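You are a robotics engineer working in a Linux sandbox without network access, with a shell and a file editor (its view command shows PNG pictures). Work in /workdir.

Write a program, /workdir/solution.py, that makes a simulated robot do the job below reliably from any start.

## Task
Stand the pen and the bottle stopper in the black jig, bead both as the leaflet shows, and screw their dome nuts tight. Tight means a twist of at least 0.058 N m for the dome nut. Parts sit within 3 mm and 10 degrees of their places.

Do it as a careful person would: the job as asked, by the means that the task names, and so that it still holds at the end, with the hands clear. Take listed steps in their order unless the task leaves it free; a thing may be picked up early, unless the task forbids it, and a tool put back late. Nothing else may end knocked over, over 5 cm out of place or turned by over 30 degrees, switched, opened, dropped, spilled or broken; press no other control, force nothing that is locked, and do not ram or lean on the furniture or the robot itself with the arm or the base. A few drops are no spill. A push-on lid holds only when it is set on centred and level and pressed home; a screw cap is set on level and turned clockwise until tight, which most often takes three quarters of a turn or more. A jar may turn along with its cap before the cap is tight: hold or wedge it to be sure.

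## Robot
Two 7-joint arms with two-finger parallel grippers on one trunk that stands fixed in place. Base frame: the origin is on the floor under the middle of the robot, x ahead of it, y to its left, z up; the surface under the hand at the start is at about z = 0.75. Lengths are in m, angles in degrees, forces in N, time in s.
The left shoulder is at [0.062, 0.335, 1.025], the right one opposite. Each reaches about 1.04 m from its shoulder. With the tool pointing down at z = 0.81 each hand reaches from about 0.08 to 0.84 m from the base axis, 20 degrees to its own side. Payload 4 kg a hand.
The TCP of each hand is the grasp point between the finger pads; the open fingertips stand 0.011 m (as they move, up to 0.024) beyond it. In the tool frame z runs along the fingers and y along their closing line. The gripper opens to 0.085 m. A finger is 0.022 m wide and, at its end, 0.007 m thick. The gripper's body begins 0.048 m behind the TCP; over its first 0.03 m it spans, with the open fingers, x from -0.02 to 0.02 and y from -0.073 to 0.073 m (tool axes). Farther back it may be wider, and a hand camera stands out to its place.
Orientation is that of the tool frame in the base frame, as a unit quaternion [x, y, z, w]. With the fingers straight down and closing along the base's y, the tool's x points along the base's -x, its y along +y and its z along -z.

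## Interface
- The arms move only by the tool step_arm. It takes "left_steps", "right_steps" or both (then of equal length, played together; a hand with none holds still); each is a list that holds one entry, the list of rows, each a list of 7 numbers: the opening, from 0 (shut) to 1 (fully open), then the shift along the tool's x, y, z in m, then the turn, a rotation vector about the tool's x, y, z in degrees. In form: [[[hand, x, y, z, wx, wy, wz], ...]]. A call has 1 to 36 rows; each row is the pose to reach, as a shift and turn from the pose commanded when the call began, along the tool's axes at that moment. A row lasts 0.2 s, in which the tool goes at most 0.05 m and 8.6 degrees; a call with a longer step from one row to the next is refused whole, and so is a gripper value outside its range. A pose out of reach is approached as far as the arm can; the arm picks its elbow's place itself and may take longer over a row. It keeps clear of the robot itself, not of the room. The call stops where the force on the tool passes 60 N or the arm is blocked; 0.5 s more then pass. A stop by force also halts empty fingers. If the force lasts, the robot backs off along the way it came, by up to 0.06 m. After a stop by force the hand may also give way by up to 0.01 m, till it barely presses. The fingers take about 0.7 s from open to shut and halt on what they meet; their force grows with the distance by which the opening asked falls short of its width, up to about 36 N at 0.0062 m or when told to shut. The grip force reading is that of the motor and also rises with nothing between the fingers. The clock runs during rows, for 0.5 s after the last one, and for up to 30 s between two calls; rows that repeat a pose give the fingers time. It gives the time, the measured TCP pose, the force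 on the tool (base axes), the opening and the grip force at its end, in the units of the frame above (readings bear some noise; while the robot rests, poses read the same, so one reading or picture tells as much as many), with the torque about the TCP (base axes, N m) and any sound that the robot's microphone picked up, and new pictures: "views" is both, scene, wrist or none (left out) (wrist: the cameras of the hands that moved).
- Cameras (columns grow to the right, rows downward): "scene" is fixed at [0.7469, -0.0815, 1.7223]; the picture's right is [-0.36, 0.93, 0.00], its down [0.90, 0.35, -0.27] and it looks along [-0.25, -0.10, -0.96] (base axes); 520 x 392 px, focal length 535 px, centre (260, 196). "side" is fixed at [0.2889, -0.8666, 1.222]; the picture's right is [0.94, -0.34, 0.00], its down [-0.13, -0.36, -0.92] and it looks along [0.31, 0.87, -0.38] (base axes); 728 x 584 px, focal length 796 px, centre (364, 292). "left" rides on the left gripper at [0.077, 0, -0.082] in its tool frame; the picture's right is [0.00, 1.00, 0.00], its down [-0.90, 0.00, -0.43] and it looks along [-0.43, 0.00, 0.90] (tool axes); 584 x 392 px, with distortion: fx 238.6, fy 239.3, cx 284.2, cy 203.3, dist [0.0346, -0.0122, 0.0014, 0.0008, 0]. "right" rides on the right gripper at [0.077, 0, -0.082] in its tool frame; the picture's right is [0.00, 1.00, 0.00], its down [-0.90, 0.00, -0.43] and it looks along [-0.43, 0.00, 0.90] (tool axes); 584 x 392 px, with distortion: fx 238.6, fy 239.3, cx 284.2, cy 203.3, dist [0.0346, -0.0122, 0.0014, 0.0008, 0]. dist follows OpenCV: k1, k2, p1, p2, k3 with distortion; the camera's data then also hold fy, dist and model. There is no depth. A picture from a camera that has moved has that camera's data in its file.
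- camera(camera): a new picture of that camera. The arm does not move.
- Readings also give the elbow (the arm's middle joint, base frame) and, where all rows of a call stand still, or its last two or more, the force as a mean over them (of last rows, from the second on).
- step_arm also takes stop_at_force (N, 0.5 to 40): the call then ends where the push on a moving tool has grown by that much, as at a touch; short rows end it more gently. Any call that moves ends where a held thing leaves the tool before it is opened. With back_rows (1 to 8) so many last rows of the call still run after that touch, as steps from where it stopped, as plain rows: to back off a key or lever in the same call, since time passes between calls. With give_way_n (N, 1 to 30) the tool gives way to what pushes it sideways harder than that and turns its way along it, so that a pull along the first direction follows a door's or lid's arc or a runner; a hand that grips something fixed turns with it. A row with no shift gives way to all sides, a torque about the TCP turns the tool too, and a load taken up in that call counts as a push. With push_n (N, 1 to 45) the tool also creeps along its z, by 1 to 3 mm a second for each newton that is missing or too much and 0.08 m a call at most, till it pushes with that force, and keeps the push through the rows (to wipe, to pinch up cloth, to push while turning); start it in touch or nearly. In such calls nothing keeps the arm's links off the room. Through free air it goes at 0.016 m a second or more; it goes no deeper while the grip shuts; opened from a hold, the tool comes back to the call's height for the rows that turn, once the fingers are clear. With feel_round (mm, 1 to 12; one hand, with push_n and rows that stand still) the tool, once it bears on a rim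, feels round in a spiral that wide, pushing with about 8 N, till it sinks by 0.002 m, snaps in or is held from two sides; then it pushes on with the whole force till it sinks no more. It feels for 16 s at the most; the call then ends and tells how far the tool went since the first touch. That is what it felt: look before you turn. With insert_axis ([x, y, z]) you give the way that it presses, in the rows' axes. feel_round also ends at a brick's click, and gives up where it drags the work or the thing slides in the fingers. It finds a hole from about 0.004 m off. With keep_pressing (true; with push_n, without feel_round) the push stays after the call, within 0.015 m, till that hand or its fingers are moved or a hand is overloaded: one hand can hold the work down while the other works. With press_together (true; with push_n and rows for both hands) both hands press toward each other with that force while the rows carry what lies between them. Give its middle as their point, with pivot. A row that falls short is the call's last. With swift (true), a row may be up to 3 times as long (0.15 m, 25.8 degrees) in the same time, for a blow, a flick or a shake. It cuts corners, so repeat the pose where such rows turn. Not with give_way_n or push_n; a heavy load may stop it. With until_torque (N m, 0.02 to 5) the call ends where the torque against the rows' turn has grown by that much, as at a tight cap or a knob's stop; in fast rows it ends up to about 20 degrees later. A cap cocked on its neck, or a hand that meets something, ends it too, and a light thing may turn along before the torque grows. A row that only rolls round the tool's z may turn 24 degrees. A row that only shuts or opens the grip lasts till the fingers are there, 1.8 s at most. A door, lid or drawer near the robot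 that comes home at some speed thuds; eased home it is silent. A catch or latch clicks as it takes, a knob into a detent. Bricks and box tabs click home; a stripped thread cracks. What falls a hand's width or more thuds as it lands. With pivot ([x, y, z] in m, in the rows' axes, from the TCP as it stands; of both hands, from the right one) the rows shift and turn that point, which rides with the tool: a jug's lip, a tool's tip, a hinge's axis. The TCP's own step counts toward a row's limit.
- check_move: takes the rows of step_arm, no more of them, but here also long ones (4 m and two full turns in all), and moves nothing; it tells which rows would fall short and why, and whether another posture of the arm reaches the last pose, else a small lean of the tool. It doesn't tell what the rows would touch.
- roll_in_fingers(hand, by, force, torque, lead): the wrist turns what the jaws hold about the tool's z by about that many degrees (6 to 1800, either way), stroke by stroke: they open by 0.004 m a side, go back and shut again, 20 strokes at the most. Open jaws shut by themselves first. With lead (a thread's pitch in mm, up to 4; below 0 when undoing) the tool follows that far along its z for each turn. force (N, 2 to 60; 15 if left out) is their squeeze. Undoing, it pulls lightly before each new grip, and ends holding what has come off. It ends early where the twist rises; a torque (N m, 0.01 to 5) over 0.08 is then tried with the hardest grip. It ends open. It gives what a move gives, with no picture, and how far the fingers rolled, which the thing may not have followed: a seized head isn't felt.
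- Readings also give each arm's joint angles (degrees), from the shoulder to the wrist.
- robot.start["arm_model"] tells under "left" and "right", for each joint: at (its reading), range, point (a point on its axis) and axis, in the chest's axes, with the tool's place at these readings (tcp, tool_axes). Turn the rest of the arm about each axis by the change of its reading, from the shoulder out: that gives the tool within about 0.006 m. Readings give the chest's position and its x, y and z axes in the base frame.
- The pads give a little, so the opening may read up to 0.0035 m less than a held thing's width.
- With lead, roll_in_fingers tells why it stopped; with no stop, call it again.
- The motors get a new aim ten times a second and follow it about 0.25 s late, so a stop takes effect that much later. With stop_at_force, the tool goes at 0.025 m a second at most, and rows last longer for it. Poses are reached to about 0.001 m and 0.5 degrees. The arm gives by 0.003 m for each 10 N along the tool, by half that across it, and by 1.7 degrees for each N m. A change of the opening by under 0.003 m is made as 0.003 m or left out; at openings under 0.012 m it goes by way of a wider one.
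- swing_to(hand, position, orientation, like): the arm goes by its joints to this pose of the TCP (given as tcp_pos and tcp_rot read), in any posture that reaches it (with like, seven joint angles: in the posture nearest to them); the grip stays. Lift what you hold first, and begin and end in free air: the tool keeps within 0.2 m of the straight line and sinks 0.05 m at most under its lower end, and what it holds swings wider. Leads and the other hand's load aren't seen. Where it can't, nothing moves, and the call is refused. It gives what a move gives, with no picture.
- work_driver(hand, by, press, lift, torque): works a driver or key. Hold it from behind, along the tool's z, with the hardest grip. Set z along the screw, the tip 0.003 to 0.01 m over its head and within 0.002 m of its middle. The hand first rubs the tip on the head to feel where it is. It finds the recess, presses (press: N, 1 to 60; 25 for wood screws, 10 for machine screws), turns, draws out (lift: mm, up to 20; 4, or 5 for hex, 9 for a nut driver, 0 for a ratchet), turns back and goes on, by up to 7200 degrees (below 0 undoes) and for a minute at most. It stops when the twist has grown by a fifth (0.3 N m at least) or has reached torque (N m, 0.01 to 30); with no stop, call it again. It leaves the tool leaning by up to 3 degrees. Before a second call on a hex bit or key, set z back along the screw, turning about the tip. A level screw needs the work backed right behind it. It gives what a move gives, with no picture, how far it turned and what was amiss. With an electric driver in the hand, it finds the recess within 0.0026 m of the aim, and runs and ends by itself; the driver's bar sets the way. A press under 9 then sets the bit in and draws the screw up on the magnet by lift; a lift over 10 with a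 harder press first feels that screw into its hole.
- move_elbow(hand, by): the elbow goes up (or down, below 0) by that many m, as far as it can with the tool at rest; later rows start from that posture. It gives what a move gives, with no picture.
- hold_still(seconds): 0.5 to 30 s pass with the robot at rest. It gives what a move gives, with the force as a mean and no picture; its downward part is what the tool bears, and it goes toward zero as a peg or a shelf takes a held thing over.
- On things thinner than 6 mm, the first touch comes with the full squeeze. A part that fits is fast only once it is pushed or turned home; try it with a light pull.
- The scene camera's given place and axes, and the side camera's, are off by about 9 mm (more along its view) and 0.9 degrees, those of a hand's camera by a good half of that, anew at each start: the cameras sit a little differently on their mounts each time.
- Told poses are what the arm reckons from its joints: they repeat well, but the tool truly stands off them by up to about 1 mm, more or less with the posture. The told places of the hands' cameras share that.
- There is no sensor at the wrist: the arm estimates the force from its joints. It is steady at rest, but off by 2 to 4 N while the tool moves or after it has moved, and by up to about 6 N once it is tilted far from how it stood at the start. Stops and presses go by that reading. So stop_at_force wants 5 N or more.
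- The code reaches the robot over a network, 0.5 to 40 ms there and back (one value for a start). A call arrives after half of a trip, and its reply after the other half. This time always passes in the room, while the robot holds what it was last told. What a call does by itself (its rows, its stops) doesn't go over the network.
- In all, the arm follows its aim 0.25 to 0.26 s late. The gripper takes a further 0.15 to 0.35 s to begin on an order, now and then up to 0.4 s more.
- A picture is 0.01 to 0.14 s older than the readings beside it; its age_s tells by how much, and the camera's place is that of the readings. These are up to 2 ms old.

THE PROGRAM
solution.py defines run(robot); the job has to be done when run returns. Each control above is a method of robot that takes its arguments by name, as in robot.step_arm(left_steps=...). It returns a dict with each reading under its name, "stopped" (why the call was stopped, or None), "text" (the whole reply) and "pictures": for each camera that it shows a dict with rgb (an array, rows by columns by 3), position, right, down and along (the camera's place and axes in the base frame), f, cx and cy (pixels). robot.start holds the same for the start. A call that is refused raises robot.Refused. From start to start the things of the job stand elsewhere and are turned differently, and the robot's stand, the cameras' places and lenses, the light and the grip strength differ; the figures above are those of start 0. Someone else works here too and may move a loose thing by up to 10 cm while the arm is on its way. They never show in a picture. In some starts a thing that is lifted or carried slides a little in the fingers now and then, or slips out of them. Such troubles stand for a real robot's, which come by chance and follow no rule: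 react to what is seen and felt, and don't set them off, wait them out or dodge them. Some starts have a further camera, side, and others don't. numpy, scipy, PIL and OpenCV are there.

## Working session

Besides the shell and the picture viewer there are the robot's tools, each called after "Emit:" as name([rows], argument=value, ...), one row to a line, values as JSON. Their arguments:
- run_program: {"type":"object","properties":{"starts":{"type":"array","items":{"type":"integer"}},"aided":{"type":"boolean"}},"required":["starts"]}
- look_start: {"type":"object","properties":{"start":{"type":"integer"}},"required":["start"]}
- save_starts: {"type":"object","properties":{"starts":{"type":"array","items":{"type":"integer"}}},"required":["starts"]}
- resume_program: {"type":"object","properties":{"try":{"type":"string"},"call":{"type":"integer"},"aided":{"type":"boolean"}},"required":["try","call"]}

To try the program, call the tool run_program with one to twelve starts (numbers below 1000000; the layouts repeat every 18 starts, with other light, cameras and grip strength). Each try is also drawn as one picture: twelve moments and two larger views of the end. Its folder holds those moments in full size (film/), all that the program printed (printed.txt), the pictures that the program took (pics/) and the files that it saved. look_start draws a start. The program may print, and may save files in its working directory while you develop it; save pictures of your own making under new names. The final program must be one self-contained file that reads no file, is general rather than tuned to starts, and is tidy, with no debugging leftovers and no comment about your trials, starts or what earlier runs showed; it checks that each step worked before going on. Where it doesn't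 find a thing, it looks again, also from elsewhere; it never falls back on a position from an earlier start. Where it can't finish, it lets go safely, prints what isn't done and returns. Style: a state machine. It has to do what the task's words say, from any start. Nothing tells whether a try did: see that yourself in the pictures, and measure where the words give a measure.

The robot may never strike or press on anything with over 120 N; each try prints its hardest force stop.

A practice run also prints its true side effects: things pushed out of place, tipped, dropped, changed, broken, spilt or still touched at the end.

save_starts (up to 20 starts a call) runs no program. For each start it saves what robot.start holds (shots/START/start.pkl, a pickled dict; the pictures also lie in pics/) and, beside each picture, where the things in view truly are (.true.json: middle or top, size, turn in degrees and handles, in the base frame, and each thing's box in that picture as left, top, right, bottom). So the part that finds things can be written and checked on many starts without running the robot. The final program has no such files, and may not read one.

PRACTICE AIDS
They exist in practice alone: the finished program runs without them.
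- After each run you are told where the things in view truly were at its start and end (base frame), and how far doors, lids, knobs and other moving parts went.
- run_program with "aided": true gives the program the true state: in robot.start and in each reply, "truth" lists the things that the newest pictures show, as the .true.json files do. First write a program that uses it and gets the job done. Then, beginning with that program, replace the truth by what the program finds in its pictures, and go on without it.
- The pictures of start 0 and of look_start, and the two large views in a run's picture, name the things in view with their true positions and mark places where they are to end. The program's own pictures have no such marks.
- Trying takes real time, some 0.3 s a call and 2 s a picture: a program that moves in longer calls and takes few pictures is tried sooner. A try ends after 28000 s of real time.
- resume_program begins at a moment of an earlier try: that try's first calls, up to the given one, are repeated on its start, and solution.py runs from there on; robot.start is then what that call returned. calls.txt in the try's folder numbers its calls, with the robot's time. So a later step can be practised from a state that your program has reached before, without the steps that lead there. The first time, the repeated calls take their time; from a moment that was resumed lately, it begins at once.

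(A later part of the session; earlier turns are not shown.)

```bash
cd /workdir && cat src/c_vision.py
```

```text
# ---------------------------------------------------------------- pictures and outlines

DARK, ANY, BRIGHT = 1, 0, -1  # how the inside of an outline compares with what lies round it


def blur(image, sigma):
    return cv2.GaussianBlur(image, (0, 0), sigma)


def sample(image, pixels):
    """The image's values at these pixels; zero outside it."""
    grid = np.asarray(pixels, np.float32).reshape(-1, pixels.shape[-2], 2)
    return cv2.remap(image, grid, None, cv2.INTER_LINEAR).reshape(pixels.shape[:-1] + image.shape[2:])


def camera_frame(picture, origin):
    axes = np.array([picture[key] for key in ("right", "down", "along")], float).T
    return Pose(origin, Rotation.from_matrix(axes).as_matrix())


class View:
    """A picture of a hand's camera, freed of distortion.

    The camera's mount is given in a frame at the TCP that has the camera's told axes.
    """

    def __init__(self, picture, mount, hand):
        self.told, self.mount, self.hand = camera_frame(picture, hand.p), mount, hand
        self.lens = np.array([[picture["f"], 0, picture["cx"]], [0, picture.get("fy", picture["f"]), picture["cy"]],
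                              [0, 0, 1]], float)
        size = picture["rgb"].shape[1::-1]
        maps = cv2.initUndistortRectifyMap(self.lens, np.array(picture.get("dist", [0.0] * 5)), None, self.lens, size,
                                           cv2.CV_32FC1)
        self.colour = cv2.remap(picture["rgb"], *maps, cv2.INTER_CUBIC, borderMode=cv2.BORDER_REPLICATE).astype(np.float32)
        self.edges = self.all_edges = self.edge_field()
        self.blurred = {}
        self.free = np.ones(size[::-1], np.float32)

    def edge_field(self):
        """For each pixel: the strength of an edge by its doubled angle, and by the way in which it gets brighter."""
        smooth = blur(np.sqrt(self.colour + 8), 0.6)
        gx, gy = cv2.Scharr(smooth, -1, 1, 0) / 32, cv2.Scharr(smooth, -1, 0, 1) / 32
        energy = (gx ** 2 + gy ** 2).sum(2) + 1e-9
        strength = np.log1p(energy / max(4 * np.median(energy), 0.03))
        either = np.dstack([(gx ** 2 - gy ** 2).sum(2), (2 * gx * gy).sum(2)]) * (strength / energy)[..., None]
        signed = np.dstack([gx.sum(2), gy.sum(2)]) * (strength / np.sqrt(3 * energy))[..., None]
        return np.dstack([either, signed]).astype(np.float32)

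    def blurred_edges(self, sigma):
        if sigma not in self.blurred:
            self.blurred[sigma] = blur(self.edges, sigma) if sigma else self.edges
        return self.blurred[sigma]

    def covered(self, clouds):
        """The same view, blind where the bodies that these clouds of points span are in the way."""
        view = copy(self)
        view.free, view.blurred = self.free.copy(), {}
        for cloud in clouds:
            if self.homogeneous(cloud)[:, 2].min() > 0.02:
                hull = cv2.convexHull(np.int32(np.round(self.project(cloud))))
                cv2.fillConvexPoly(view.free, hull, 0)
                cv2.polylines(view.free, [hull], True, 0, 5)
        view.edges = self.all_edges * view.free[..., None]
        return view

    def shifted(self, shift):
        view = copy(self)
        view.told = self.told.moved(shift)
        return view

    def from_hand(self):
        """The same view in the tool frame, with the fingers and what they hold in sight."""
        view = copy(self)
        view.told = Pose(np.zeros(3), self.hand.R.T @ self.told.R)
        view.edges, view.blurred = self.all_edges, {}
        return view

    @property
    def pose(self):
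        return Pose(self.told.world(self.mount.p), self.told.R @ self.mount.R)

    def homogeneous(self, points):
        return self.pose.local(points) @ self.lens.T

    def project(self, points):
        h = self.homogeneous(points)
        return h[..., :2] / np.maximum(h[..., 2:], 0.01)

    def on_level(self, pixels, height):
        """Where the rays through these pixels come to that height."""
        pose = self.pose
        rays = np.insert(pixels, 2, 1, axis=-1) @ np.linalg.inv(self.lens).T @ pose.R.T
        return pose.p + rays * ((height - pose.p[2]) / rays[..., 2])[..., None]

    def scale(self, point):
        """The length that a pixel spans at this point."""
        return max(self.homogeneous(point)[2], 0.01) / self.lens[0, 0]

    def shows(self, points):
        return sample(self.free, self.project(np.atleast_2d(points))) > 0.5

    def shows_well(self, spot):
        """Whether a bead at this spot would be seen whole, and from above."""
        return angle_between(self.pose.p - spot, EZ) < 50 and self.shows(circle(spot, EZ, 0.008)).all()


@dataclass
class Solid:
    """A convex body: points that span it, and rims on it. Its outline and each rim have a weight and a shade."""
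    cloud: np.ndarray
    rims: list = field(default_factory=list)
    weight: float = 1.0
    shade: int = ANY


UNIT_CIRCLE = np.array([turn(EZ, angle) @ EX for angle in range(0, 360, 10)])


def circle(centre, axis, radius):
    return centre + radius * UNIT_CIRCLE @ align(EZ, unit(axis)).T


def rectangle(frame, half, height):
    return frame.world([[x * half[0], y * half[1], height] for x, y in ((1, 1), (-1, 1), (-1, -1), (1, -1))])


def revolved(view, shape, base, axis):
    """A shape's pieces as solids, the nearest first."""
    eye, ring, solids = (view.pose.p - base) @ axis, circle(0, axis, MM), []
    for piece in sorted(shape.pieces, key=lambda piece: abs((piece[0][0] + piece[-1][0]) * MM / 2 - eye)):
        rings = [base + axis * s * MM + ring * r for s, r in piece]
        solid = Solid(np.concatenate(rings))
        for end, way in ((0, -1), (-1, 1)):
            if way * (eye - piece[end][0] * MM) > 0:
                solid.rims.append((rings[end], 0.4, ANY))
                if shape.bore and (way < 0 or not shape.capped):
                    solid.rims.append((rings[end].mean(0) + ring * shape.bore, 2.0, DARK))
        solids.append(solid)
    return solids


def within(polygon, pixels, margin):
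    """Which pixels lie so far inside a convex polygon."""
    sides = np.roll(polygon, -1, 0) - polygon
    inward = np.c_[-sides[:, 1], sides[:, 0]] / (np.linalg.norm(sides, axis=1)[:, None] + 1e-9)
    inward *= np.sign(((polygon.mean(0) - polygon) * inward).sum(1))[:, None]
    return (pixels @ inward.T - (polygon * inward).sum(1) > margin).all(1)


def outline(view, solids, spacing=1.5):
    """Points on the visible edges of solids that hide one another in their order, with weights for the edge field."""
    points, weights, hulls = [], [], []
    for solid in solids:
        pixels = view.project(solid.cloud)
        corners = cv2.convexHull(pixels.astype(np.float32), returnPoints=False)[:, 0]
        for loop, weight, shade in [(solid.cloud[corners], solid.weight, solid.shade), *solid.rims]:
            loop = np.vstack([loop, loop[:1]])
            run = np.r_[0, np.cumsum(np.linalg.norm(np.diff(view.project(loop), axis=0), axis=1))]
            stations = np.linspace(0, run[-1], int(np.clip(run[-1] / spacing, 10, 300)), endpoint=False)
            spots = np.stack([np.interp(stations, run, loop[:, k]) for k in range(3)], 1)
            seen = view.project(spots)
            along = np.roll(seen, -1, 0) - np.roll(seen, 1, 0)
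            out = np.c_[along[:, 1], -along[:, 0]] / (np.linalg.norm(along, axis=1)[:, None] + 1e-9)
            x, y = (out * np.sign(((seen - seen.mean(0)) * out).sum())).T
            keep = np.full(len(spots), weight > 0)
            for hull in hulls:
                keep &= ~within(hull, seen, -0.5)
            points.append(spots[keep])
            either = shade == ANY
            weights.append(weight * np.c_[either * (x * x - y * y), either * 2 * x * y, shade * x, shade * y][keep])
        hulls.append(pixels[corners])
    return np.concatenate(points), np.concatenate(weights)


def fit(views, solids, ways, reach, spacing=1.5, cells=4000, refine=True):
    """Move the solids along the ways, by up to the reach, till their outline lies best on the edges in the views.

    solids(view) gives the solids. A way is a direction, or a function that gives one for each point.
    The result is how far they moved along each way, and the mean strength of the edges under the outline.
    """
    traces, total, pixel = [], 1e-9, np.inf
    for view in views:
        points, weights = outline(view, solids(view), spacing)
        start = view.homogeneous(points)
        rates = [view.homogeneous(points + (way(points) if callable(way) else way)) - start for way in ways]
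        traces.append((view, start.astype(np.float32), np.float32(rates).reshape(len(ways), -1), np.float32(weights)))
        total += np.linalg.norm(weights, axis=1).sum()
        pixel = min(pixel, view.scale(points.mean(0)))
    reach = np.broadcast_to(reach, len(ways)).astype(float)
    best, step = np.zeros(len(ways)), max(0.8 * pixel, (np.prod(2 * reach) / cells) ** (1 / len(ways)))
    while True:
        grid = best + np.array(list(product(*[np.arange(-n, n + 1) * step for n in np.round(reach / step)])))
        scores = np.zeros(len(grid))
        for (view, start, rates, weights), first in product(traces, range(0, len(grid), 1000)):
            h = start + (np.float32(grid[first:first + 1000]) @ rates).reshape(-1, *start.shape)
            edges = sample(view.blurred_edges(round(0.4 * step / pixel)), h[..., :2] / np.maximum(h[..., 2:], 0.01))
            scores[first:first + 1000] += edges.reshape(len(h), -1) @ weights.ravel()
        best = grid[scores.argmax()]
        if step < 0.15 * pixel or not refine:
            return best, scores.max() / total
        step /= 2.2
        reach = np.full(len(ways), 2 * step)


def spin(centre, axis, arm):
    """A way to move: a small turn, measured by how far it takes a point at arm's length."""
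    return lambda points: np.cross(axis, points - centre) / arm


# ---------------------------------------------------------------- finding the tray and the jig


def tray_solids(_, frame):
    return [Solid(rectangle(frame, TRAY, MAT - 0.001), [(rectangle(frame, np.subtract(TRAY, 0.006), MAT), 0.5, DARK)])]


def column_cloud(x, y, radius, top, bottom=MAT):
    return np.vstack([circle(np.array([x, y, z]), EZ, radius) for z in (top, bottom)])


def stack_solids(view, post, axis=EZ):
    """The beads of a standing part and what shows of its body above the socket."""
    socket, solids = post.socket, []
    point, height, sunk = at(post.place, socket.foot), socket.seat - socket.foot, (socket.top - socket.foot) / MM
    for kind in post.beads:
        if kind != "nut":
            solids = revolved(view, replace(SHAPES[kind], bore=0), point + axis * height, axis) + solids
            height += SHAPES[kind].length
    body = Shape(tuple(((max(a, sunk), r), end) for (a, r), end in SHAPES[post.name].pieces[:-1] if end[0] > sunk))
    return solids + revolved(view, body, point, axis)


def jig_solids(view, frame, posts, plate=1.0):
    """What stands in the jig, its sockets and, with that weight, its plate."""
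    posts = [replace(post, place=frame.world([0, post.socket.side, 0])) for post in posts]
    solids = []
    for post in sorted(posts, key=lambda post: np.linalg.norm(post.place - view.pose.p)):
        socket, top = post.socket, at(post.place, post.socket.top)
        rims = [(circle(top, EZ, socket.radius), 0.25, ANY)]
        if post.stands:
            solids += stack_solids(view, post)
        else:
            rims.append((circle(top, EZ, socket.bore), 3.0, DARK))
        solids.append(Solid(column_cloud(*top[:2], socket.radius, socket.top, PLATE_TOP), rims, 0.5))
    return solids + [Solid(np.vstack([rectangle(frame, PLATE, MAT), rectangle(frame, PLATE, PLATE_TOP)]), [], plate, DARK)]


def refine_frame(views, solids, frame, reach, arm):
    """Shift and turn a flat frame till the solids that it carries fit the views."""
    for reach in (reach, 0.002):
        (x, y, swing), score = fit(views, lambda view: solids(view, frame), [EX, EY, spin(frame.p, EZ, arm)], reach, 3)
        frame = Pose(frame.p + [x, y, 0], turn(EZ, np.degrees(swing / arm)) @ frame.R)
    return frame, score


def search_frame(view, solids, middle, reach, headings, arm):
    """The place and heading, within reach of the middle, at which the solids fit the view best."""
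    found = []
    for heading in headings:
        frame = Pose(flat(middle), turn(EZ, heading))
        shift, score = fit([view], lambda view: solids(view, frame), [EX, EY], reach, 8, refine=False)
        found.append((score, frame.moved([*shift, 0])))
    found.sort(key=lambda pair: -pair[0])
    return max((refine_frame([view], solids, frame, 0.012, arm) for _, frame in found[:4]), key=lambda pair: pair[1])


def find_tray(view):
    return search_frame(view, tray_solids, view.on_level(view.lens[:2, 2], MAT), 0.25, range(-40, 41, 4), TRAY[1])


def find_jig(views, bench, anywhere=False):
    """The jig, near its last place or anywhere on the tray."""
    def solids(view, frame):
        return jig_solids(view, frame, bench.posts.values())

    if anywhere:
        return search_frame(views[0], solids, bench.tray.p, (0.11, 0.2), range(0, 360, 10), PLATE[1])
    return refine_frame(views, solids, bench.jig, 0.006, PLATE[1])


def socket_filled(view, post, tray):
    """Whether a part fills a socket's mouth, which is otherwise nearly black."""
    mouth = circle(at(post.place, post.socket.top), EZ, post.socket.bore / 2)
    return tint(sample(view.colour, view.project(mouth)).mean(0), mat_colour(view, tray))[0] > -0.65


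# ---------------------------------------------------------------- finding loose parts


def part_solids(view, thing):
    solids = revolved(view, thing.shape, thing.base, thing.axis)
    if thing.shape.capped:
        # Of a chrome dome among light things little shows but the room that it mirrors.
        glint = thing.base + thing.axis * (thing.shape.length - thing.shape.width / 2) + EZ * 0.0027
        solids[0].weight = 0.4
        solids[0].rims.append((circle(glint, view.pose.p - glint, 0.0054), 1.0, BRIGHT))
    if thing.kind in LEAFLET:
        # The barrel shows better than the chrome at its ends.
        for solid in solids:
            solid.weight = 1.0 if np.linalg.norm(solid.cloud.mean(0) - barrel(thing)) < MM else 0.5
    return solids


def barrel(thing):
    """The middle of the coloured piece of a pen or stopper."""
    (first, _), (last, _) = thing.shape.pieces[1]
    return thing.base + thing.axis * (first + last) / 2 * MM


def level_grid(frame, half, height, step):
    x, y = np.meshgrid(np.arange(-half[0], half[0], step), np.arange(-half[1], half[1], step))
    return frame.world(np.stack([x, y, np.full_like(x, height)], -1))


def mat_colour(view, tray):
    spots = level_grid(tray, np.subtract(TRAY, 0.01), MAT, 0.008).reshape(-1, 3)
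    spots = spots[view.shows(spots)]
    return np.median(sample(view.colour, view.project(spots)), 0) if len(spots) else np.full(3, 150.0)


def tint(colour, mat):
    red, green, blue = np.moveaxis(np.log((np.maximum(colour, 0) + 8) / (mat + 8)), -1, 0)
    return np.stack([(red + green + blue) / 3, red - green, blue - green], -1)


def bead_tint(view, thing, mat):
    facing = view.pose.p - thing.middle
    spots = np.vstack([circle(thing.middle, facing, share * thing.shape.width / 2) for share in (0.5, 0.65, 0.8)])
    return tint(np.median(sample(view.colour, view.project(spots)), 0), mat)


def tint_error(seen, kind):
    return np.linalg.norm((seen - TINTS[kind]) * (0.4, 1, 1), axis=-1) / (0.2 + 0.25 * np.linalg.norm(TINTS[kind][1:]))


def identify(view, spot, mat):
    """The standing bead or nut that best accounts for what shows at a spot; or None."""
    colour = bead_tint(view, Thing("white", at(spot, MAT)), mat)
    found = []
    for kind in BEADS:
        if tint_error(colour, kind) < 3:
            thing = Thing(kind, at(spot, MAT))
            shift, score = fit([view], lambda view: part_solids(view, thing), [EX, EY], 0.007)
            thing = thing.moved([*shift, 0])
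            thing.score = score - 0.8 * tint_error(bead_tint(view, thing, mat), kind) ** 2
            found.append(thing)
    return max(found, key=lambda thing: thing.score, default=None)


def busy_spots(view, frame, half, height):
    """The places of an area round which a bead's worth of edges gathers, the busiest first."""
    grid = level_grid(frame, half, height, MM)
    strength = np.maximum(sample(np.linalg.norm(view.edges[..., :2], axis=2), view.project(grid)) - 0.7, 0)
    ringed = blur(strength, 5) - blur(strength, 12)
    peaks = (ringed == ndimage.maximum_filter(ringed, 17)) & (ringed > 0.08)
    return [spot for spot in grid[peaks][np.argsort(-ringed[peaks])] if view.shows_well(spot)]


def find_beads(view, tray):
    """The beads and nuts that stand on the mat."""
    mat = mat_colour(view, tray)
    spots = busy_spots(view, tray, np.subtract(TRAY, 0.008), MAT + 0.008)[:40]
    things = [identify(view, spot, mat) for spot in spots]
    return [thing for thing in things if thing and thing.score > 1.3]


def coloured(view, thing, mat):
    """Whether a pen or stopper that lay so would have its own colour along its barrel."""
    (first, _), (last, _) = thing.shape.pieces[1]
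    spots = thing.base + np.linspace(first + 2, last - 2, 15)[:, None] * MM * thing.axis
    return np.median(tint_error(tint(sample(view.colour, view.project(spots)), mat), thing.kind)) < 1.2


def barrel_spots(view, kind, bench, mat):
    """The middles of patches, off the jig, that have the colour and about the size of a pen's or stopper's barrel."""
    view = view.covered(solid.cloud for solid in jig_solids(view, bench.jig, bench.posts.values()))
    grid = level_grid(bench.tray, np.add(TRAY, 0.02), RESTED, MM)
    error = tint_error(tint(sample(view.colour, view.project(grid)), mat), kind)
    (first, radius), (last, _) = SHAPES[kind].pieces[1]
    spots = []
    for tolerance in (0.9, 0.5):
        labels, _ = ndimage.label(ndimage.binary_opening((error < tolerance) & view.shows(grid), np.ones((4, 4))))
        sizes = np.bincount(labels.ravel())[1:] / ((last - first) * 2 * radius)
        patches = [grid[labels == label].mean(0) for label in 1 + np.flatnonzero(np.abs(np.log(sizes)) < 0.9)]
        spots += [patch for patch in patches if all(np.linalg.norm(patch - spot) > 0.005 for spot in spots)]
    return spots


def find_lying(view, kind, bench):
    """A lying pen or stopper, found by the colour of its barrel and then by its outline; or None."""
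    mat, rested, found = mat_colour(view, bench.tray), bench.rested.get(kind), []
    for spot, heading in product(barrel_spots(view, kind, bench, mat), range(0, 360, 10)):
        fallen = rested is not None and np.linalg.norm(spot - barrel(rested)) > 0.015
        thing = Thing(kind, spot, turn(EZ, heading) @ EX).lying(fallen)
        thing = thing.moved(view.on_level(view.project(spot), barrel(thing)[2]) - barrel(thing))
        shift, thing.score = fit([view], lambda view: part_solids(view, thing), [EX, EY], 0.008, 3, refine=False)
        found.append(thing.moved([*shift, 0]))
    found = sorted((thing for thing in found if coloured(view, thing, mat)), key=lambda thing: -thing.score)
    found = [refine_long([view], thing, [EX, EY], [EZ], 0.006) for thing in found[:4]]
    return max((thing for thing in found if coloured(view, thing, mat)), key=lambda thing: thing.score, default=None)


def laid(views, former, tray):
    """A pen or stopper as two views show it near its former place, on its rests or down on the mat; or None."""
    found = [refine_long(views, former.lying(fallen), [EX, EY], [EZ], reach)
             for fallen, reach in product((False, True), (0.004, 0.009))]
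    found = [thing for thing in found
             if thing.score > 1.2 and all(coloured(view, thing, mat_colour(view, tray)) for view in views)]
    return max(found, key=lambda thing: thing.score + 0.3 * (thing.fallen == former.fallen), default=None)


def refine_long(views, thing, directions, axes, reach):
    """Shift a pen or stopper along the directions and turn it about the axes till it fits the views."""
    for reach in (reach, 0.002):
        pivot, arm = barrel(thing), 0.06
        ways = [*directions, *(spin(pivot, axis, arm) for axis in axes)]
        shifts, score = fit(views, lambda view: part_solids(view, thing), ways, reach, 2, 8000)
        for axis, shift in zip(axes, shifts[len(directions):]):
            thing = thing.pivoted(pivot, axis, np.degrees(shift / arm))
        thing = replace(thing.moved(shifts[:len(directions)] @ directions), score=score)
    return thing


# ---------------------------------------------------------------- the hand's camera, what it holds, and the rods

SIGHTING = 0.035              # the opening at which a camera is set right by its own fingers


def finger_solids(_):
    """The fingers in the tool frame; their near sides show a light strip beside the black pad."""
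    def face(x, inner, outer):
        return np.array([[x, SIGHTING / 2 + y, z] for y, z in
                         ((inner, -0.0145), (inner, 0.0194), (outer, 0.0194), (outer, -0.0145))])

    body, strip, pad = np.vstack([face(PAD, 0, 0.0068), face(-PAD, 0, 0.0068)]), face(PAD, 0.0017, 0.0068), face(PAD, 0, 0.0017)
    return [Solid(body * side, [(strip * side, 0.7, BRIGHT), (pad * side, 0.7, DARK)]) for side in ((1, 1, 1), (1, -1, 1))]


def calibrate(views, tray):
    """How a camera truly sits: so that the fingers show where they are, and each bead at one place in all views.

    Also gives how many sightings of beads agree with it.
    """
    def seat(x):
        for view in views:
            view.mount = Pose(place + x[:3] * MM, Rotation.from_rotvec(x[3:] / 10, degrees=True).as_matrix())

    def scatter():
        places = np.array([view.on_level(seen, heights) for view, seen in zip(views, pixels)])
        return (places[1:] - places[0])[..., :2] / MM

    def errors(x):
        seat(x)
        fingers = views[0].from_hand().pose.world(fingers_seen) @ sight / MM * (4, 4, 0.7)
        return np.r_[np.nan_to_num(scatter()).ravel() * 0.7, fingers, x / 30]

    place = views[0].mount.p
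    seat(np.zeros(6))
    near = [view.from_hand() for view in views]
    line = unit(-near[0].pose.p)
    sight = np.array([np.cross(EY, line), EY, line]).T
    shift, _ = fit(near, finger_solids, sight.T, (0.013, 0.013, 0.028), cells=12000)
    fingers_seen = near[0].pose.local(sight @ shift)
    x = np.r_[-sight @ shift @ near[0].pose.R / MM, 0, 0, 0]
    seat(x)
    for tolerance in (2.0, 0.4):
        sights = [[thing for thing in find_beads(view, tray) if thing.kind != "nut"] for view in views]
        heights = np.array([MAT + thing.shape.length for thing in sights[0]])
        pixels = np.full((len(views), len(heights), 2), np.nan)
        for (i, view), (j, first) in product(enumerate(views), enumerate(sights[0])):
            for thing in sights[i]:
                if thing.kind == first.kind and np.linalg.norm(thing.base - first.base) < 0.024:
                    pixels[i, j] = view.project(at(thing.base, heights[j]))
        x = least_squares(errors, x, loss="cauchy", f_scale=tolerance).x
        seat(x)
    return views[0].mount, np.sum(np.linalg.norm(scatter(), axis=-1) < 1.5)


def held_solids(view, thing):
    solids = revolved(view, thing.shape, thing.base, thing.axis)
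    solids[0].rims = [(rim, 0.5 if shade else weight, ANY) for rim, weight, shade in solids[0].rims]
    return solids


def find_held(views, thing):
    """Where, in the tool frame, a bead or nut truly sits between the fingers."""
    views = [view.from_hand() for view in views]
    across, found = np.cross(EY, unit(thing.middle - views[0].pose.p)), []
    for tilt in range(-40, 41, 4):
        guess = thing.pivoted(thing.middle, EY, tilt)
        shift, score = fit(views, lambda view: held_solids(view, guess), [across, EY], (0.008, 0.001))
        found.append(replace(guess.moved(shift @ [across, EY]), score=score - (tilt / 60) ** 2))
    return max(found, key=lambda thing: thing.score)


def registered(view, bench):
    """The view, shifted so that the jig shows where it is known to be; and how well the jig shows."""
    ways = view.pose.R.T[:2]
    shift, score = fit([view], lambda view: jig_solids(view, bench.jig, bench.posts.values(), 0.4), ways, 0.005)
    return view.shifted(-shift @ ways), score


def top_solids(view, post, axis):
    """The nut of a standing part or, while there is none, its bare rod with the glint on its tip."""
    point, length = at(post.place, post.socket.foot), SHAPES[post.name].length
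    if "nut" in post.beads:
        return part_solids(view, Thing("nut", point + axis * (length - 0.004), axis))
    tip, rod = point + axis * (length - 0.001), Shape(((((post.seat - point[2]) / MM, 2), (length / MM, 2)),))
    return [Solid(circle(tip, view.pose.p - tip, 0.002), weight=3.0, shade=BRIGHT), *revolved(view, rod, point, axis)]


def find_post(views, post):
    """A standing part as it truly leans in its socket. One view alone doesn't show a lean towards it."""
    point, length = at(post.place, post.socket.foot), SHAPES[post.name].length
    line = unit(flat(point - views[0].pose.p))
    leans = np.array([np.cross(EZ, line), line])[:len(views)]
    ways = [EZ, *(spin(point, np.cross(EZ, way), length) for way in leans)]
    shifts, score = fit(views, lambda view: top_solids(view, post, EZ) + stack_solids(view, post), ways,
                        [0.003] + [0.006] * len(leans))
    axis = unit(shifts[1:] @ leans + EZ * length)
    shift, _ = fit([view.shifted(-EZ * shifts[0]) for view in views], lambda view: top_solids(view, post, axis),
                   [EZ, *leans], [0.002] + [0.0012] * len(leans))
    return Thing(post.name, point + shift[1:] @ leans, axis, score)


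def likeness(before, after, spot):
    """How alike two views are, from -1 to 1, at the pixels that show a spot in the first."""
    u, v = np.round(before.project(spot)).astype(int)
    patch, area = before.colour[v - 8:v + 9, u - 7:u + 8], after.colour[v - 9:v + 10, u - 9:u + 10]
    return cv2.matchTemplate(area, patch, cv2.TM_CCOEFF_NORMED).max()


def nut_gap(view, post):
    """The gap between a nut and the bead below it, in a view from the side."""
    ways = np.array([EZ, view.pose.R[:, 0]])
    shift, _ = fit([view], lambda view: stack_solids(view, post), ways, 0.006)
    nut, foot = replace(NUT, bore=0), at(post.place, post.seat - NUT.length + 0.002) + shift @ ways
    return fit([view], lambda view: revolved(view, nut, foot, EZ), ways, (0.004, 0.002))[0][0] + 0.002


def proudness(view, part):
    """How far a standing part's collar and rod show above their place."""
    top = Shape(part.shape.pieces[2:])
    return fit([view], lambda view: revolved(view, top, part.base + EZ * 0.005, part.axis), [EZ], 0.008)[0][0] + 0.005
```

```bash
cd /workdir && sed -n 1,400p src/d_job.py
```

```text
# ---------------------------------------------------------------- planning

CLEAR = 0.5 * MM              # the gap that is kept between the hand's balls and what stands about
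CRAMPED = -4 * MM             # the same where there is no other way; the balls are larger than the hand


def either_way(*angles):
    return (0, *(sign * angle for angle in angles for sign in (1, -1)))


def opening_for(kind):
    return SHAPES[kind].width + (0.014 if kind in BEADS else 0.020)


def ranked(options, least=CLEAR):
    """Of options (cost, gap, item) the items that leave the least gap or more, the cheapest and least crowded first."""
    options = [(cost + 20 * max(0.015 - gap, 0), item) for cost, gap, item in options if gap > least]
    return [item for _, item in sorted(options, key=lambda option: option[0])]


def first_way(arm, options, purpose):
    """Of options (cost, gap, path) the best path that the arm can follow."""
    for path in ranked(options):
        if arm.postures(path):
            return path
    raise Trouble(f"the {arm.name} arm has no way to {purpose}")


def standing(held, place, heading):
    """The pose with this heading in which a held part stands upright at a place."""
    R = align(held.axis, EZ)
    return Pose.putting(held.base, place, turn(EZ, heading - 90 - bearing(R[:, 1])) @ R)


def sights(pose, up, back, aside=0.035):
    """Two poses, above, behind and to either side of a pose, from which the camera judges depth."""
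    middle = pose.moved(EZ * up - unit(np.cross(EZ, pose.R[:, 1])) * back)
    return [middle.moved(unit(flat(pose.R[:, 1])) * shift) for shift in (aside, -aside)]


def overlooking(arm, place, height, heading=0):
    """A pose at that height from which the hand's camera has a place before it."""
    back = turn(EZ, heading) @ EX * (0.04 + 0.15 * (height - MAT))
    return arm.high(Pose(at(place, height) - back, lean(heading, 20)), height)


@dataclass
class Grasp:
    """How an arm takes a part: the pose, and the part as it then sits in the tool frame."""
    arm: Arm
    pose: Pose
    held: Thing
    onward: list = field(default_factory=list)  # poses that the arm is to follow next without a change of posture

    @cached_property
    def thing(self):
        return self.held.outside(self.pose)

    @property
    def opening(self):
        return self.held.shape.width + 0.008 if self.thing.fallen else opening_for(self.held.kind)

    @property
    def lifted(self):
        return self.pose.moved(EZ * 0.022)

    @cached_property
    def hovers(self):
        """Poses from which the part is looked at before it is taken."""
        if self.held.kind in BEADS:
            return [self.arm.high(sights(self.pose, 0.035, 0.025, 0)[0], 0)]
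        far, near = sorted(sights(self.pose, 0.07, 0.02, 0.025), key=self.arm.chain.slack)
        reached = self.arm.high(far, 0)
        return [near.moved(reached.p - far.p), reached]

    @cached_property
    def path(self):
        return [self.arm.high(self.hovers[0]), *self.hovers, self.lifted, self.pose, self.lifted, self.arm.high(self.lifted)]


def pinching(spot, back, heading, tilt):
    """The pose in which the fingers' lowest edge is just over the mat, so far behind a spot."""
    return Pose.putting(CORNER, at(spot, MAT + 0.0012) - turn(EZ, heading) @ EX * back, lean(heading, tilt))


def grasp_poses(arm, thing):
    """Poses, each with a cost, at which the fingers can close on a part."""
    socket = SOCKETS.get(thing.kind)
    if thing.kind in BEADS:
        for tilt, swerve in product((20, 27), either_way(10, 20, 30, 45, 60, 75, 90, 110)):
            heading = arm.heading(thing.base) + swerve
            yield 0.02 * (tilt - 20) + 0.001 * abs(swerve), pinching(thing.base, 0.005, heading, tilt)
    elif thing.fallen:
        for tilt, way, hold in product((10, 20, 0), (1, -1), socket.holds):
            yield 0.004 * abs(tilt - 10), pinching(thing.base + thing.axis * hold, 0.009, bearing(way * thing.axis), tilt)
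    else:
        for tilt, roll in product((45, 40, 50, 35), either_way(3, 6, 9, 12, 15)):
            spot = thing.base + thing.axis * (socket.grasp + 2 * PAD * np.cos(np.radians(tilt)))
            rolled = turn(thing.axis, roll)
            bite = min(socket.bite, RESTED - MAT - 0.0012 - opening_for(thing.kind) / 2 * abs(np.sin(np.radians(roll))))
            R = rolled @ lean(bearing(-thing.axis), tilt)
            yield 0.004 * abs(tilt - 45) + 0.01 * abs(roll), Pose.putting(CORNER, spot - rolled @ EZ * bite, R)


def lay_ways(bench, arm, held, post):
    """Paths: high over the rests, just over them, and with the held part on them."""
    rested, way = bench.rested[post.name], np.sign(held.axis[0])
    down = Pose.putting(held.base, rested.base, lean(bearing(way * rested.axis), 0) @ align(held.axis, way * EX))
    path = [down.moved(EZ * 0.022), down]
    yield 0, bench.clearance(path, held.shape.width + 0.008) + 0.004, [arm.high(path[0]), *path]


def stand_ways(bench, arm, held, post):
    """Paths: high over the socket, just over it, and as deep into it as the fingers may go."""
    socket = post.socket
    for swerve in either_way(20, 40, 60):
        over = standing(held, at(post.place, socket.top), arm.heading(post.place) + 180 - 10 * arm.chain.side + swerve)
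        fingers = over.world([CORNER, CORNER * (-1, 1, 1)])[:, 2].min()
        deep = over.moved(-EZ * min(socket.top - socket.foot + 0.001, fingers - socket.top - 0.0015))
        away = deep.moved(-deep.R[:, 2] * 0.06)
        gap = bench.clearance(trace([over, deep, away], 0.02), opening_for(held.kind), [post])
        watching = [cost for cost, pose in watch_poses(arm.partner, post, over) if arm.partner.chain.slack(pose) > 0.02]
        if watching:
            path = [arm.high(over, CRUISE + 0.03), over.moved(EZ * 0.018), deep, away]
            yield 0.002 * abs(swerve) + min(watching), gap, path


def thread_ways(bench, arm, held, post):
    """Paths: high over the rod, two sights of it, the bead on its tip, and the bead on its seat."""
    for swerve in either_way(10, 20, 30, 45):
        over = standing(held, at(post.place, post.tip), arm.heading(post.place) + swerve)
        seat = over.moved(EZ * (post.seat - post.tip))
        path = [*sights(over, 0.012, 0.022), over, seat]
        gap = bench.clearance(trace(path, 0.02), opening_for(held.kind), [post])
        yield 0.002 * abs(swerve), gap, [arm.high(path[0]), *path]


def watch_poses(arm, post, other):
    """Poses, each with a cost, from which the camera looks across the fingers of the other hand at a socket."""
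    facing = other.R[:, 1] * np.sign(other.R[:, 1] @ (post.place - arm.chain.shoulder))
    for swerve, distance, tilt in product(either_way(15, 30, 45), (0.14, 0.17), (80, 70)):
        heading = bearing(facing) + swerve
        pose = Pose(at(post.place, MAT + 0.134) - turn(EZ, heading) @ EX * distance, lean(heading, tilt))
        yield 0.003 * abs(swerve) + 3 * distance - 0.003 * tilt, pose


def watch_ways(bench, arm, post, other):
    for cost, pose in watch_poses(arm, post, other):
        path = [arm.high(pose), pose]
        yield cost, bench.clearance(trace(path, 0.03), STROKE), path


def hold_ways(bench, arm, post):
    """Paths: high, behind the standing part, and with the fingers round it just above the socket."""
    for heading, tilt in product(either_way(10, 20, 30, 40), (80, 75)):
        hold = Pose.putting([0, 0, 0.012], at(post.place, HOLD), lean(heading, tilt))
        behind = hold.moved(-hold.R[:, 2] * 0.05)
        gap = bench.clearance([behind, hold], opening_for(post.name) + 0.005, [post])
        cost = 0.002 * abs(heading - arm.heading(post.place)) + 0.02 * (80 - tilt)
        yield cost, gap + 0.003, [arm.high(behind, CRUISE + 0.01), behind, hold]


def turn_ways(arm, post):
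    """Paths: high, two sights of the nut, over it, and with the fingers round it as upright as reach allows."""
    heading = arm.heading(post.place)
    for tilt in np.arange(0, 10, 0.5):
        grip = Pose.putting([0, 0, FINGERTIP + 0.002], at(post.place, post.tip - 0.003), lean(heading, tilt))
        over = Pose.putting([0, 0, FINGERTIP], at(post.place, post.tip + 0.022), lean(heading, tilt + 12))
        path = [*sights(over, 0, 0.012), over, grip.moved(EZ * 0.008), grip]
        yield tilt, np.inf, [arm.high(path[0]), *path]


# ---------------------------------------------------------------- the job


class State(Enum):
    ORIENT = "orient"
    SURVEY = "survey"
    CHOOSE = "choose"
    LOCATE = "locate"
    PICK = "pick"
    LAY = "lay"
    STAND = "stand"
    SEAT = "seat"
    THREAD = "thread"
    TIGHTEN = "tighten"
    RECOVER = "recover"
    FINISH = "finish"
    DONE = "done"


class Job:
    """The state machine: each state is a method that returns the next state, or raises Trouble."""

    PATIENCE = 7              # troubles at one step before it is given up

    def __init__(self, robot):
        self.link, self.bench = Link(robot), Bench()
        self.arms = [Arm(self.link, self.bench, name) for name in ("left", "right")]
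        self.arms[0].partner, self.arms[1].partner = self.arms[::-1]
        self.post = None      # the post that is worked on
        self.grasp = None     # the grasp that is planned or made
        self.loaded = False
        self.looks = 0        # looks at a part that has not stayed in its place
        self.failed = []      # grasps that came to nothing
        self.troubles = Counter()

    def run(self):
        state = State.ORIENT
        while state is not State.DONE:
            state = self.advance(state)

    def advance(self, state):
        try:
            return getattr(self, state.value)()
        except Trouble as trouble:
            print(f"{state.value}: {trouble}")
            self.troubles[self.step(self.post)] += 1
            if state in (State.LOCATE, State.PICK):
                self.failed.append(self.grasp)
            return State.FINISH if self.troubles[self.step(self.post)] > self.PATIENCE + 2 else State.RECOVER

    @staticmethod
    def step(post):
        return post and (post.name, len(post.missing))

    @property
    def attempt(self):
        return self.troubles[self.step(self.post)]

    # ------------------------------------------------------------ looking

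    def look_from(self, arm, pose):
        arm.partner.retire()
        arm.travel([arm.high(pose), pose])
        return arm.look()

    def orient(self):
        """Find the tray, and learn how the hands' cameras truly sit."""
        bench = self.bench
        for arm in self.arms:
            arm.grip(SIGHTING)
            arm.retire()
        for x, y in product((0.62, 0.45), either_way(0.25)):
            arm = self.arms[y < 0]
            tray, score = find_tray(self.look_from(arm, overlooking(arm, [x, y], CRUISE + 0.10)))
            if score > 1.1:
                break
        else:
            raise Trouble("the tray is not to be seen")
        for arm in (arm, arm.partner):
            side = arm.chain.side
            views = [self.look_from(arm, overlooking(arm, tray.world([0, 0.05 * side, 0]), CRUISE + 0.02))]
            for swerve, shift in ((-30, 0.19), (30, 0.13)):
                place = tray.world([0, shift * side, 0])
                views.append(self.look_from(arm, overlooking(arm, place, MAT + 0.125, arm.heading(place) + swerve)))
            arm.mount, agreeing = calibrate(views, tray)
            if agreeing < 4:
                raise Trouble(f"the {arm.name} camera's views disagree")
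            tray, _ = refine_frame(views[:1], tray_solids, tray, 0.02, TRAY[1])
        bench.tray = tray
        return State.SURVEY

    def note_jig(self, views):
        """Find the jig, first near its last place and then anywhere; it stands loose."""
        frame, score = find_jig(views, self.bench) if self.bench.jig else (None, 0)
        if score < 1.5:
            frame, score = find_jig(views, self.bench, anywhere=True)
        if score < 1.1:
            raise Trouble("the jig is not to be seen")
        self.bench.set_jig(frame)

    def note_beads(self, view):
        """Replace what is known of the beads in sight by what the view shows."""
        bench = self.bench
        others = bench.columns([thing for thing in bench.loose if thing.kind in BEADS])
        view = view.covered(column_cloud(*column) for column in others)
        seen = find_beads(view, bench.tray)
        bench.loose = [thing for thing in bench.loose if thing.kind in LEAFLET or not (
            view.shows_well(thing.middle) or any(np.linalg.norm(thing.middle - new.middle) < 0.01 for new in seen))] + seen

    def survey(self):
        """Look over the tray with both hands, at each attempt from elsewhere."""
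        bench, views = self.bench, []
        x, y, swerve = ((0, 0.10, 0), (0.03, 0.18, 30), (-0.05, 0.03, -20), (-0.04, 0.2, -20))[self.attempt % 4]
        for arm in sorted(self.arms, key=lambda arm: arm.waiting):
            side = arm.chain.side
            views.append(self.look_from(arm, overlooking(arm, bench.tray.world([x, y * side, 0]), CRUISE, -swerve * side)))
        self.note_jig(views)
        bench.loose = []
        for post in bench.posts.values():
            above = [view for view in views if view.shows_well(at(post.place, post.socket.top))]
            if above and not post.beads:
                post.stands = any(socket_filled(view, post, bench.tray) for view in above)
            if not post.stands:
                found = filter(None, (find_lying(view, post.name, bench) for view in views))
                thing = max(found, key=lambda thing: thing.score, default=None)
                if thing and thing.score > 1.0:
                    bench.loose.append(thing)
                    bench.rested.setdefault(post.name, thing)
        for view in views:
            self.note_beads(view)
        return State.CHOOSE

    # ------------------------------------------------------------ taking a part

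    def choose(self):
        """Go on with the leaflet's next step."""
        posts = [post for post in self.bench.posts.values()
                 if not post.tight and self.troubles[self.step(post)] < self.PATIENCE]
        if not posts:
            return State.FINISH
        self.post = max(posts, key=lambda post: len(post.missing) or np.inf)
        if not self.post.missing:
            return State.TIGHTEN
        kind = self.post.missing[0]
        things = [thing for thing in self.bench.loose if thing.kind == kind]
        if not things:
            raise Trouble(f"no {kind} is to be seen")
        self.grasp = self.plan_grasp(things, self.arms)
        return State.LOCATE

    def ways(self, grasp):
        """The ways in which a held part may be put in its place."""
        ways = thread_ways if grasp.held.kind in BEADS else lay_ways if grasp.thing.fallen else stand_ways
        return ways(self.bench, grasp.arm, grasp.held, self.post)

    def plan_grasp(self, things, arms):
        """The best grasp of one of these parts that leads on to its place."""
        options = []
        for thing, arm in product(things, arms):
            errand = np.linalg.norm(flat(thing.base - arm.chain.shoulder)) + 0.3 * np.linalg.norm(flat(thing.base - self.post.place))
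            for cost, pose in grasp_poses(arm, thing):
                grasp = Grasp(arm, pose, thing.inside(pose))
                if min(map(arm.chain.slack, (pose, grasp.lifted))) > 0:
                    gap = self.bench.clearance(trace(grasp.path[:-2], 0.02), grasp.opening, [thing])
                    cost += 0.2 * sum(other.arm is arm and other.pose.near(pose, 0.02, 10) for other in self.failed)
                    on_rests = thing.kind in LEAFLET and not thing.fallen
                    options.append((cost + errand + 0.05 * arm.waiting, gap + 0.004 * on_rests, grasp))
        for least, in_one_posture in ((CLEAR, True), (CLEAR, False), (CRAMPED, False)):
            for grasp in ranked(options, least):
                for path in ranked(self.ways(grasp)) if grasp.arm.postures(grasp.path) else ():
                    if grasp.arm.postures(grasp.path * in_one_posture + path):
                        return replace(grasp, onward=path * in_one_posture)
        raise Trouble(f"there is no way to take the {things[0].kind}")

    def locate(self):
        """Look at the part from close by, and see that it is still where it was."""
        bench, grasp, arm, former = self.bench, self.grasp, self.grasp.arm, self.grasp.thing
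        arm.partner.retire()
        arm.opening = grasp.opening
        arm.travel(grasp.path[:2], grasp.path[2:] + grasp.onward)
        views = [arm.look()]
        if former.kind in BEADS:
            self.note_beads(views[0])
            things = [thing for thing in bench.loose if thing.kind == former.kind]
        else:
            arm.move(grasp.hovers[1])
            views.append(arm.look())
            things = list(filter(None, [laid(views, former, bench.tray)]))
            bench.loose = [other for other in bench.loose if other.kind != former.kind] + things
        things = [thing for thing in things if np.linalg.norm(thing.middle - former.middle) < 0.006]
        if not things:
            self.looks += 1
            if self.looks % 3 == 0:
                raise Trouble(f"the {former.kind} isn't where it was")
            return State.CHOOSE if any(thing.kind == former.kind for thing in bench.loose) else State.SURVEY
        self.grasp = self.plan_grasp(things, [arm])
        return State.PICK if self.grasp.pose.near(grasp.pose, 0.02, 16) else State.LOCATE

    def check_load(self):
        arm, held = self.grasp.arm, self.grasp.held
        if not -0.0045 < arm.width - held.shape.width < 0.002:
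            self.loaded = arm.width > 0.003
            raise Trouble(f"the fingers don't hold the {held.kind}")

    def pick(self):
        grasp, arm = self.grasp, self.grasp.arm
        arm.settle(grasp.lifted)
        if arm.feel(grasp.pose) and arm.pose.p[2] - grasp.pose.p[2] > 0.002:
            raise Trouble(f"something is in the way of the fingers at the {grasp.held.kind}")
        arm.grip(0)
        self.loaded = True
        self.check_load()
        self.bench.loose = [thing for thing in self.bench.loose if np.linalg.norm(thing.middle - grasp.thing.middle) > MM]
        arm.move(grasp.lifted, step=0.01)
        return State.THREAD if grasp.held.kind in BEADS else State.LAY if grasp.thing.fallen else State.STAND

    def release(self):
        self.grasp.arm.grip(self.grasp.opening - 0.003)
        self.loaded = False

    # ------------------------------------------------------------ standing the pen and the stopper

    def lay(self):
        """Lay a part that was taken from the bare mat back on its rests, where the fingers can get round it."""
        arm = self.grasp.arm
        above, over, down = first_way(arm, self.ways(self.grasp), "the rests")
```

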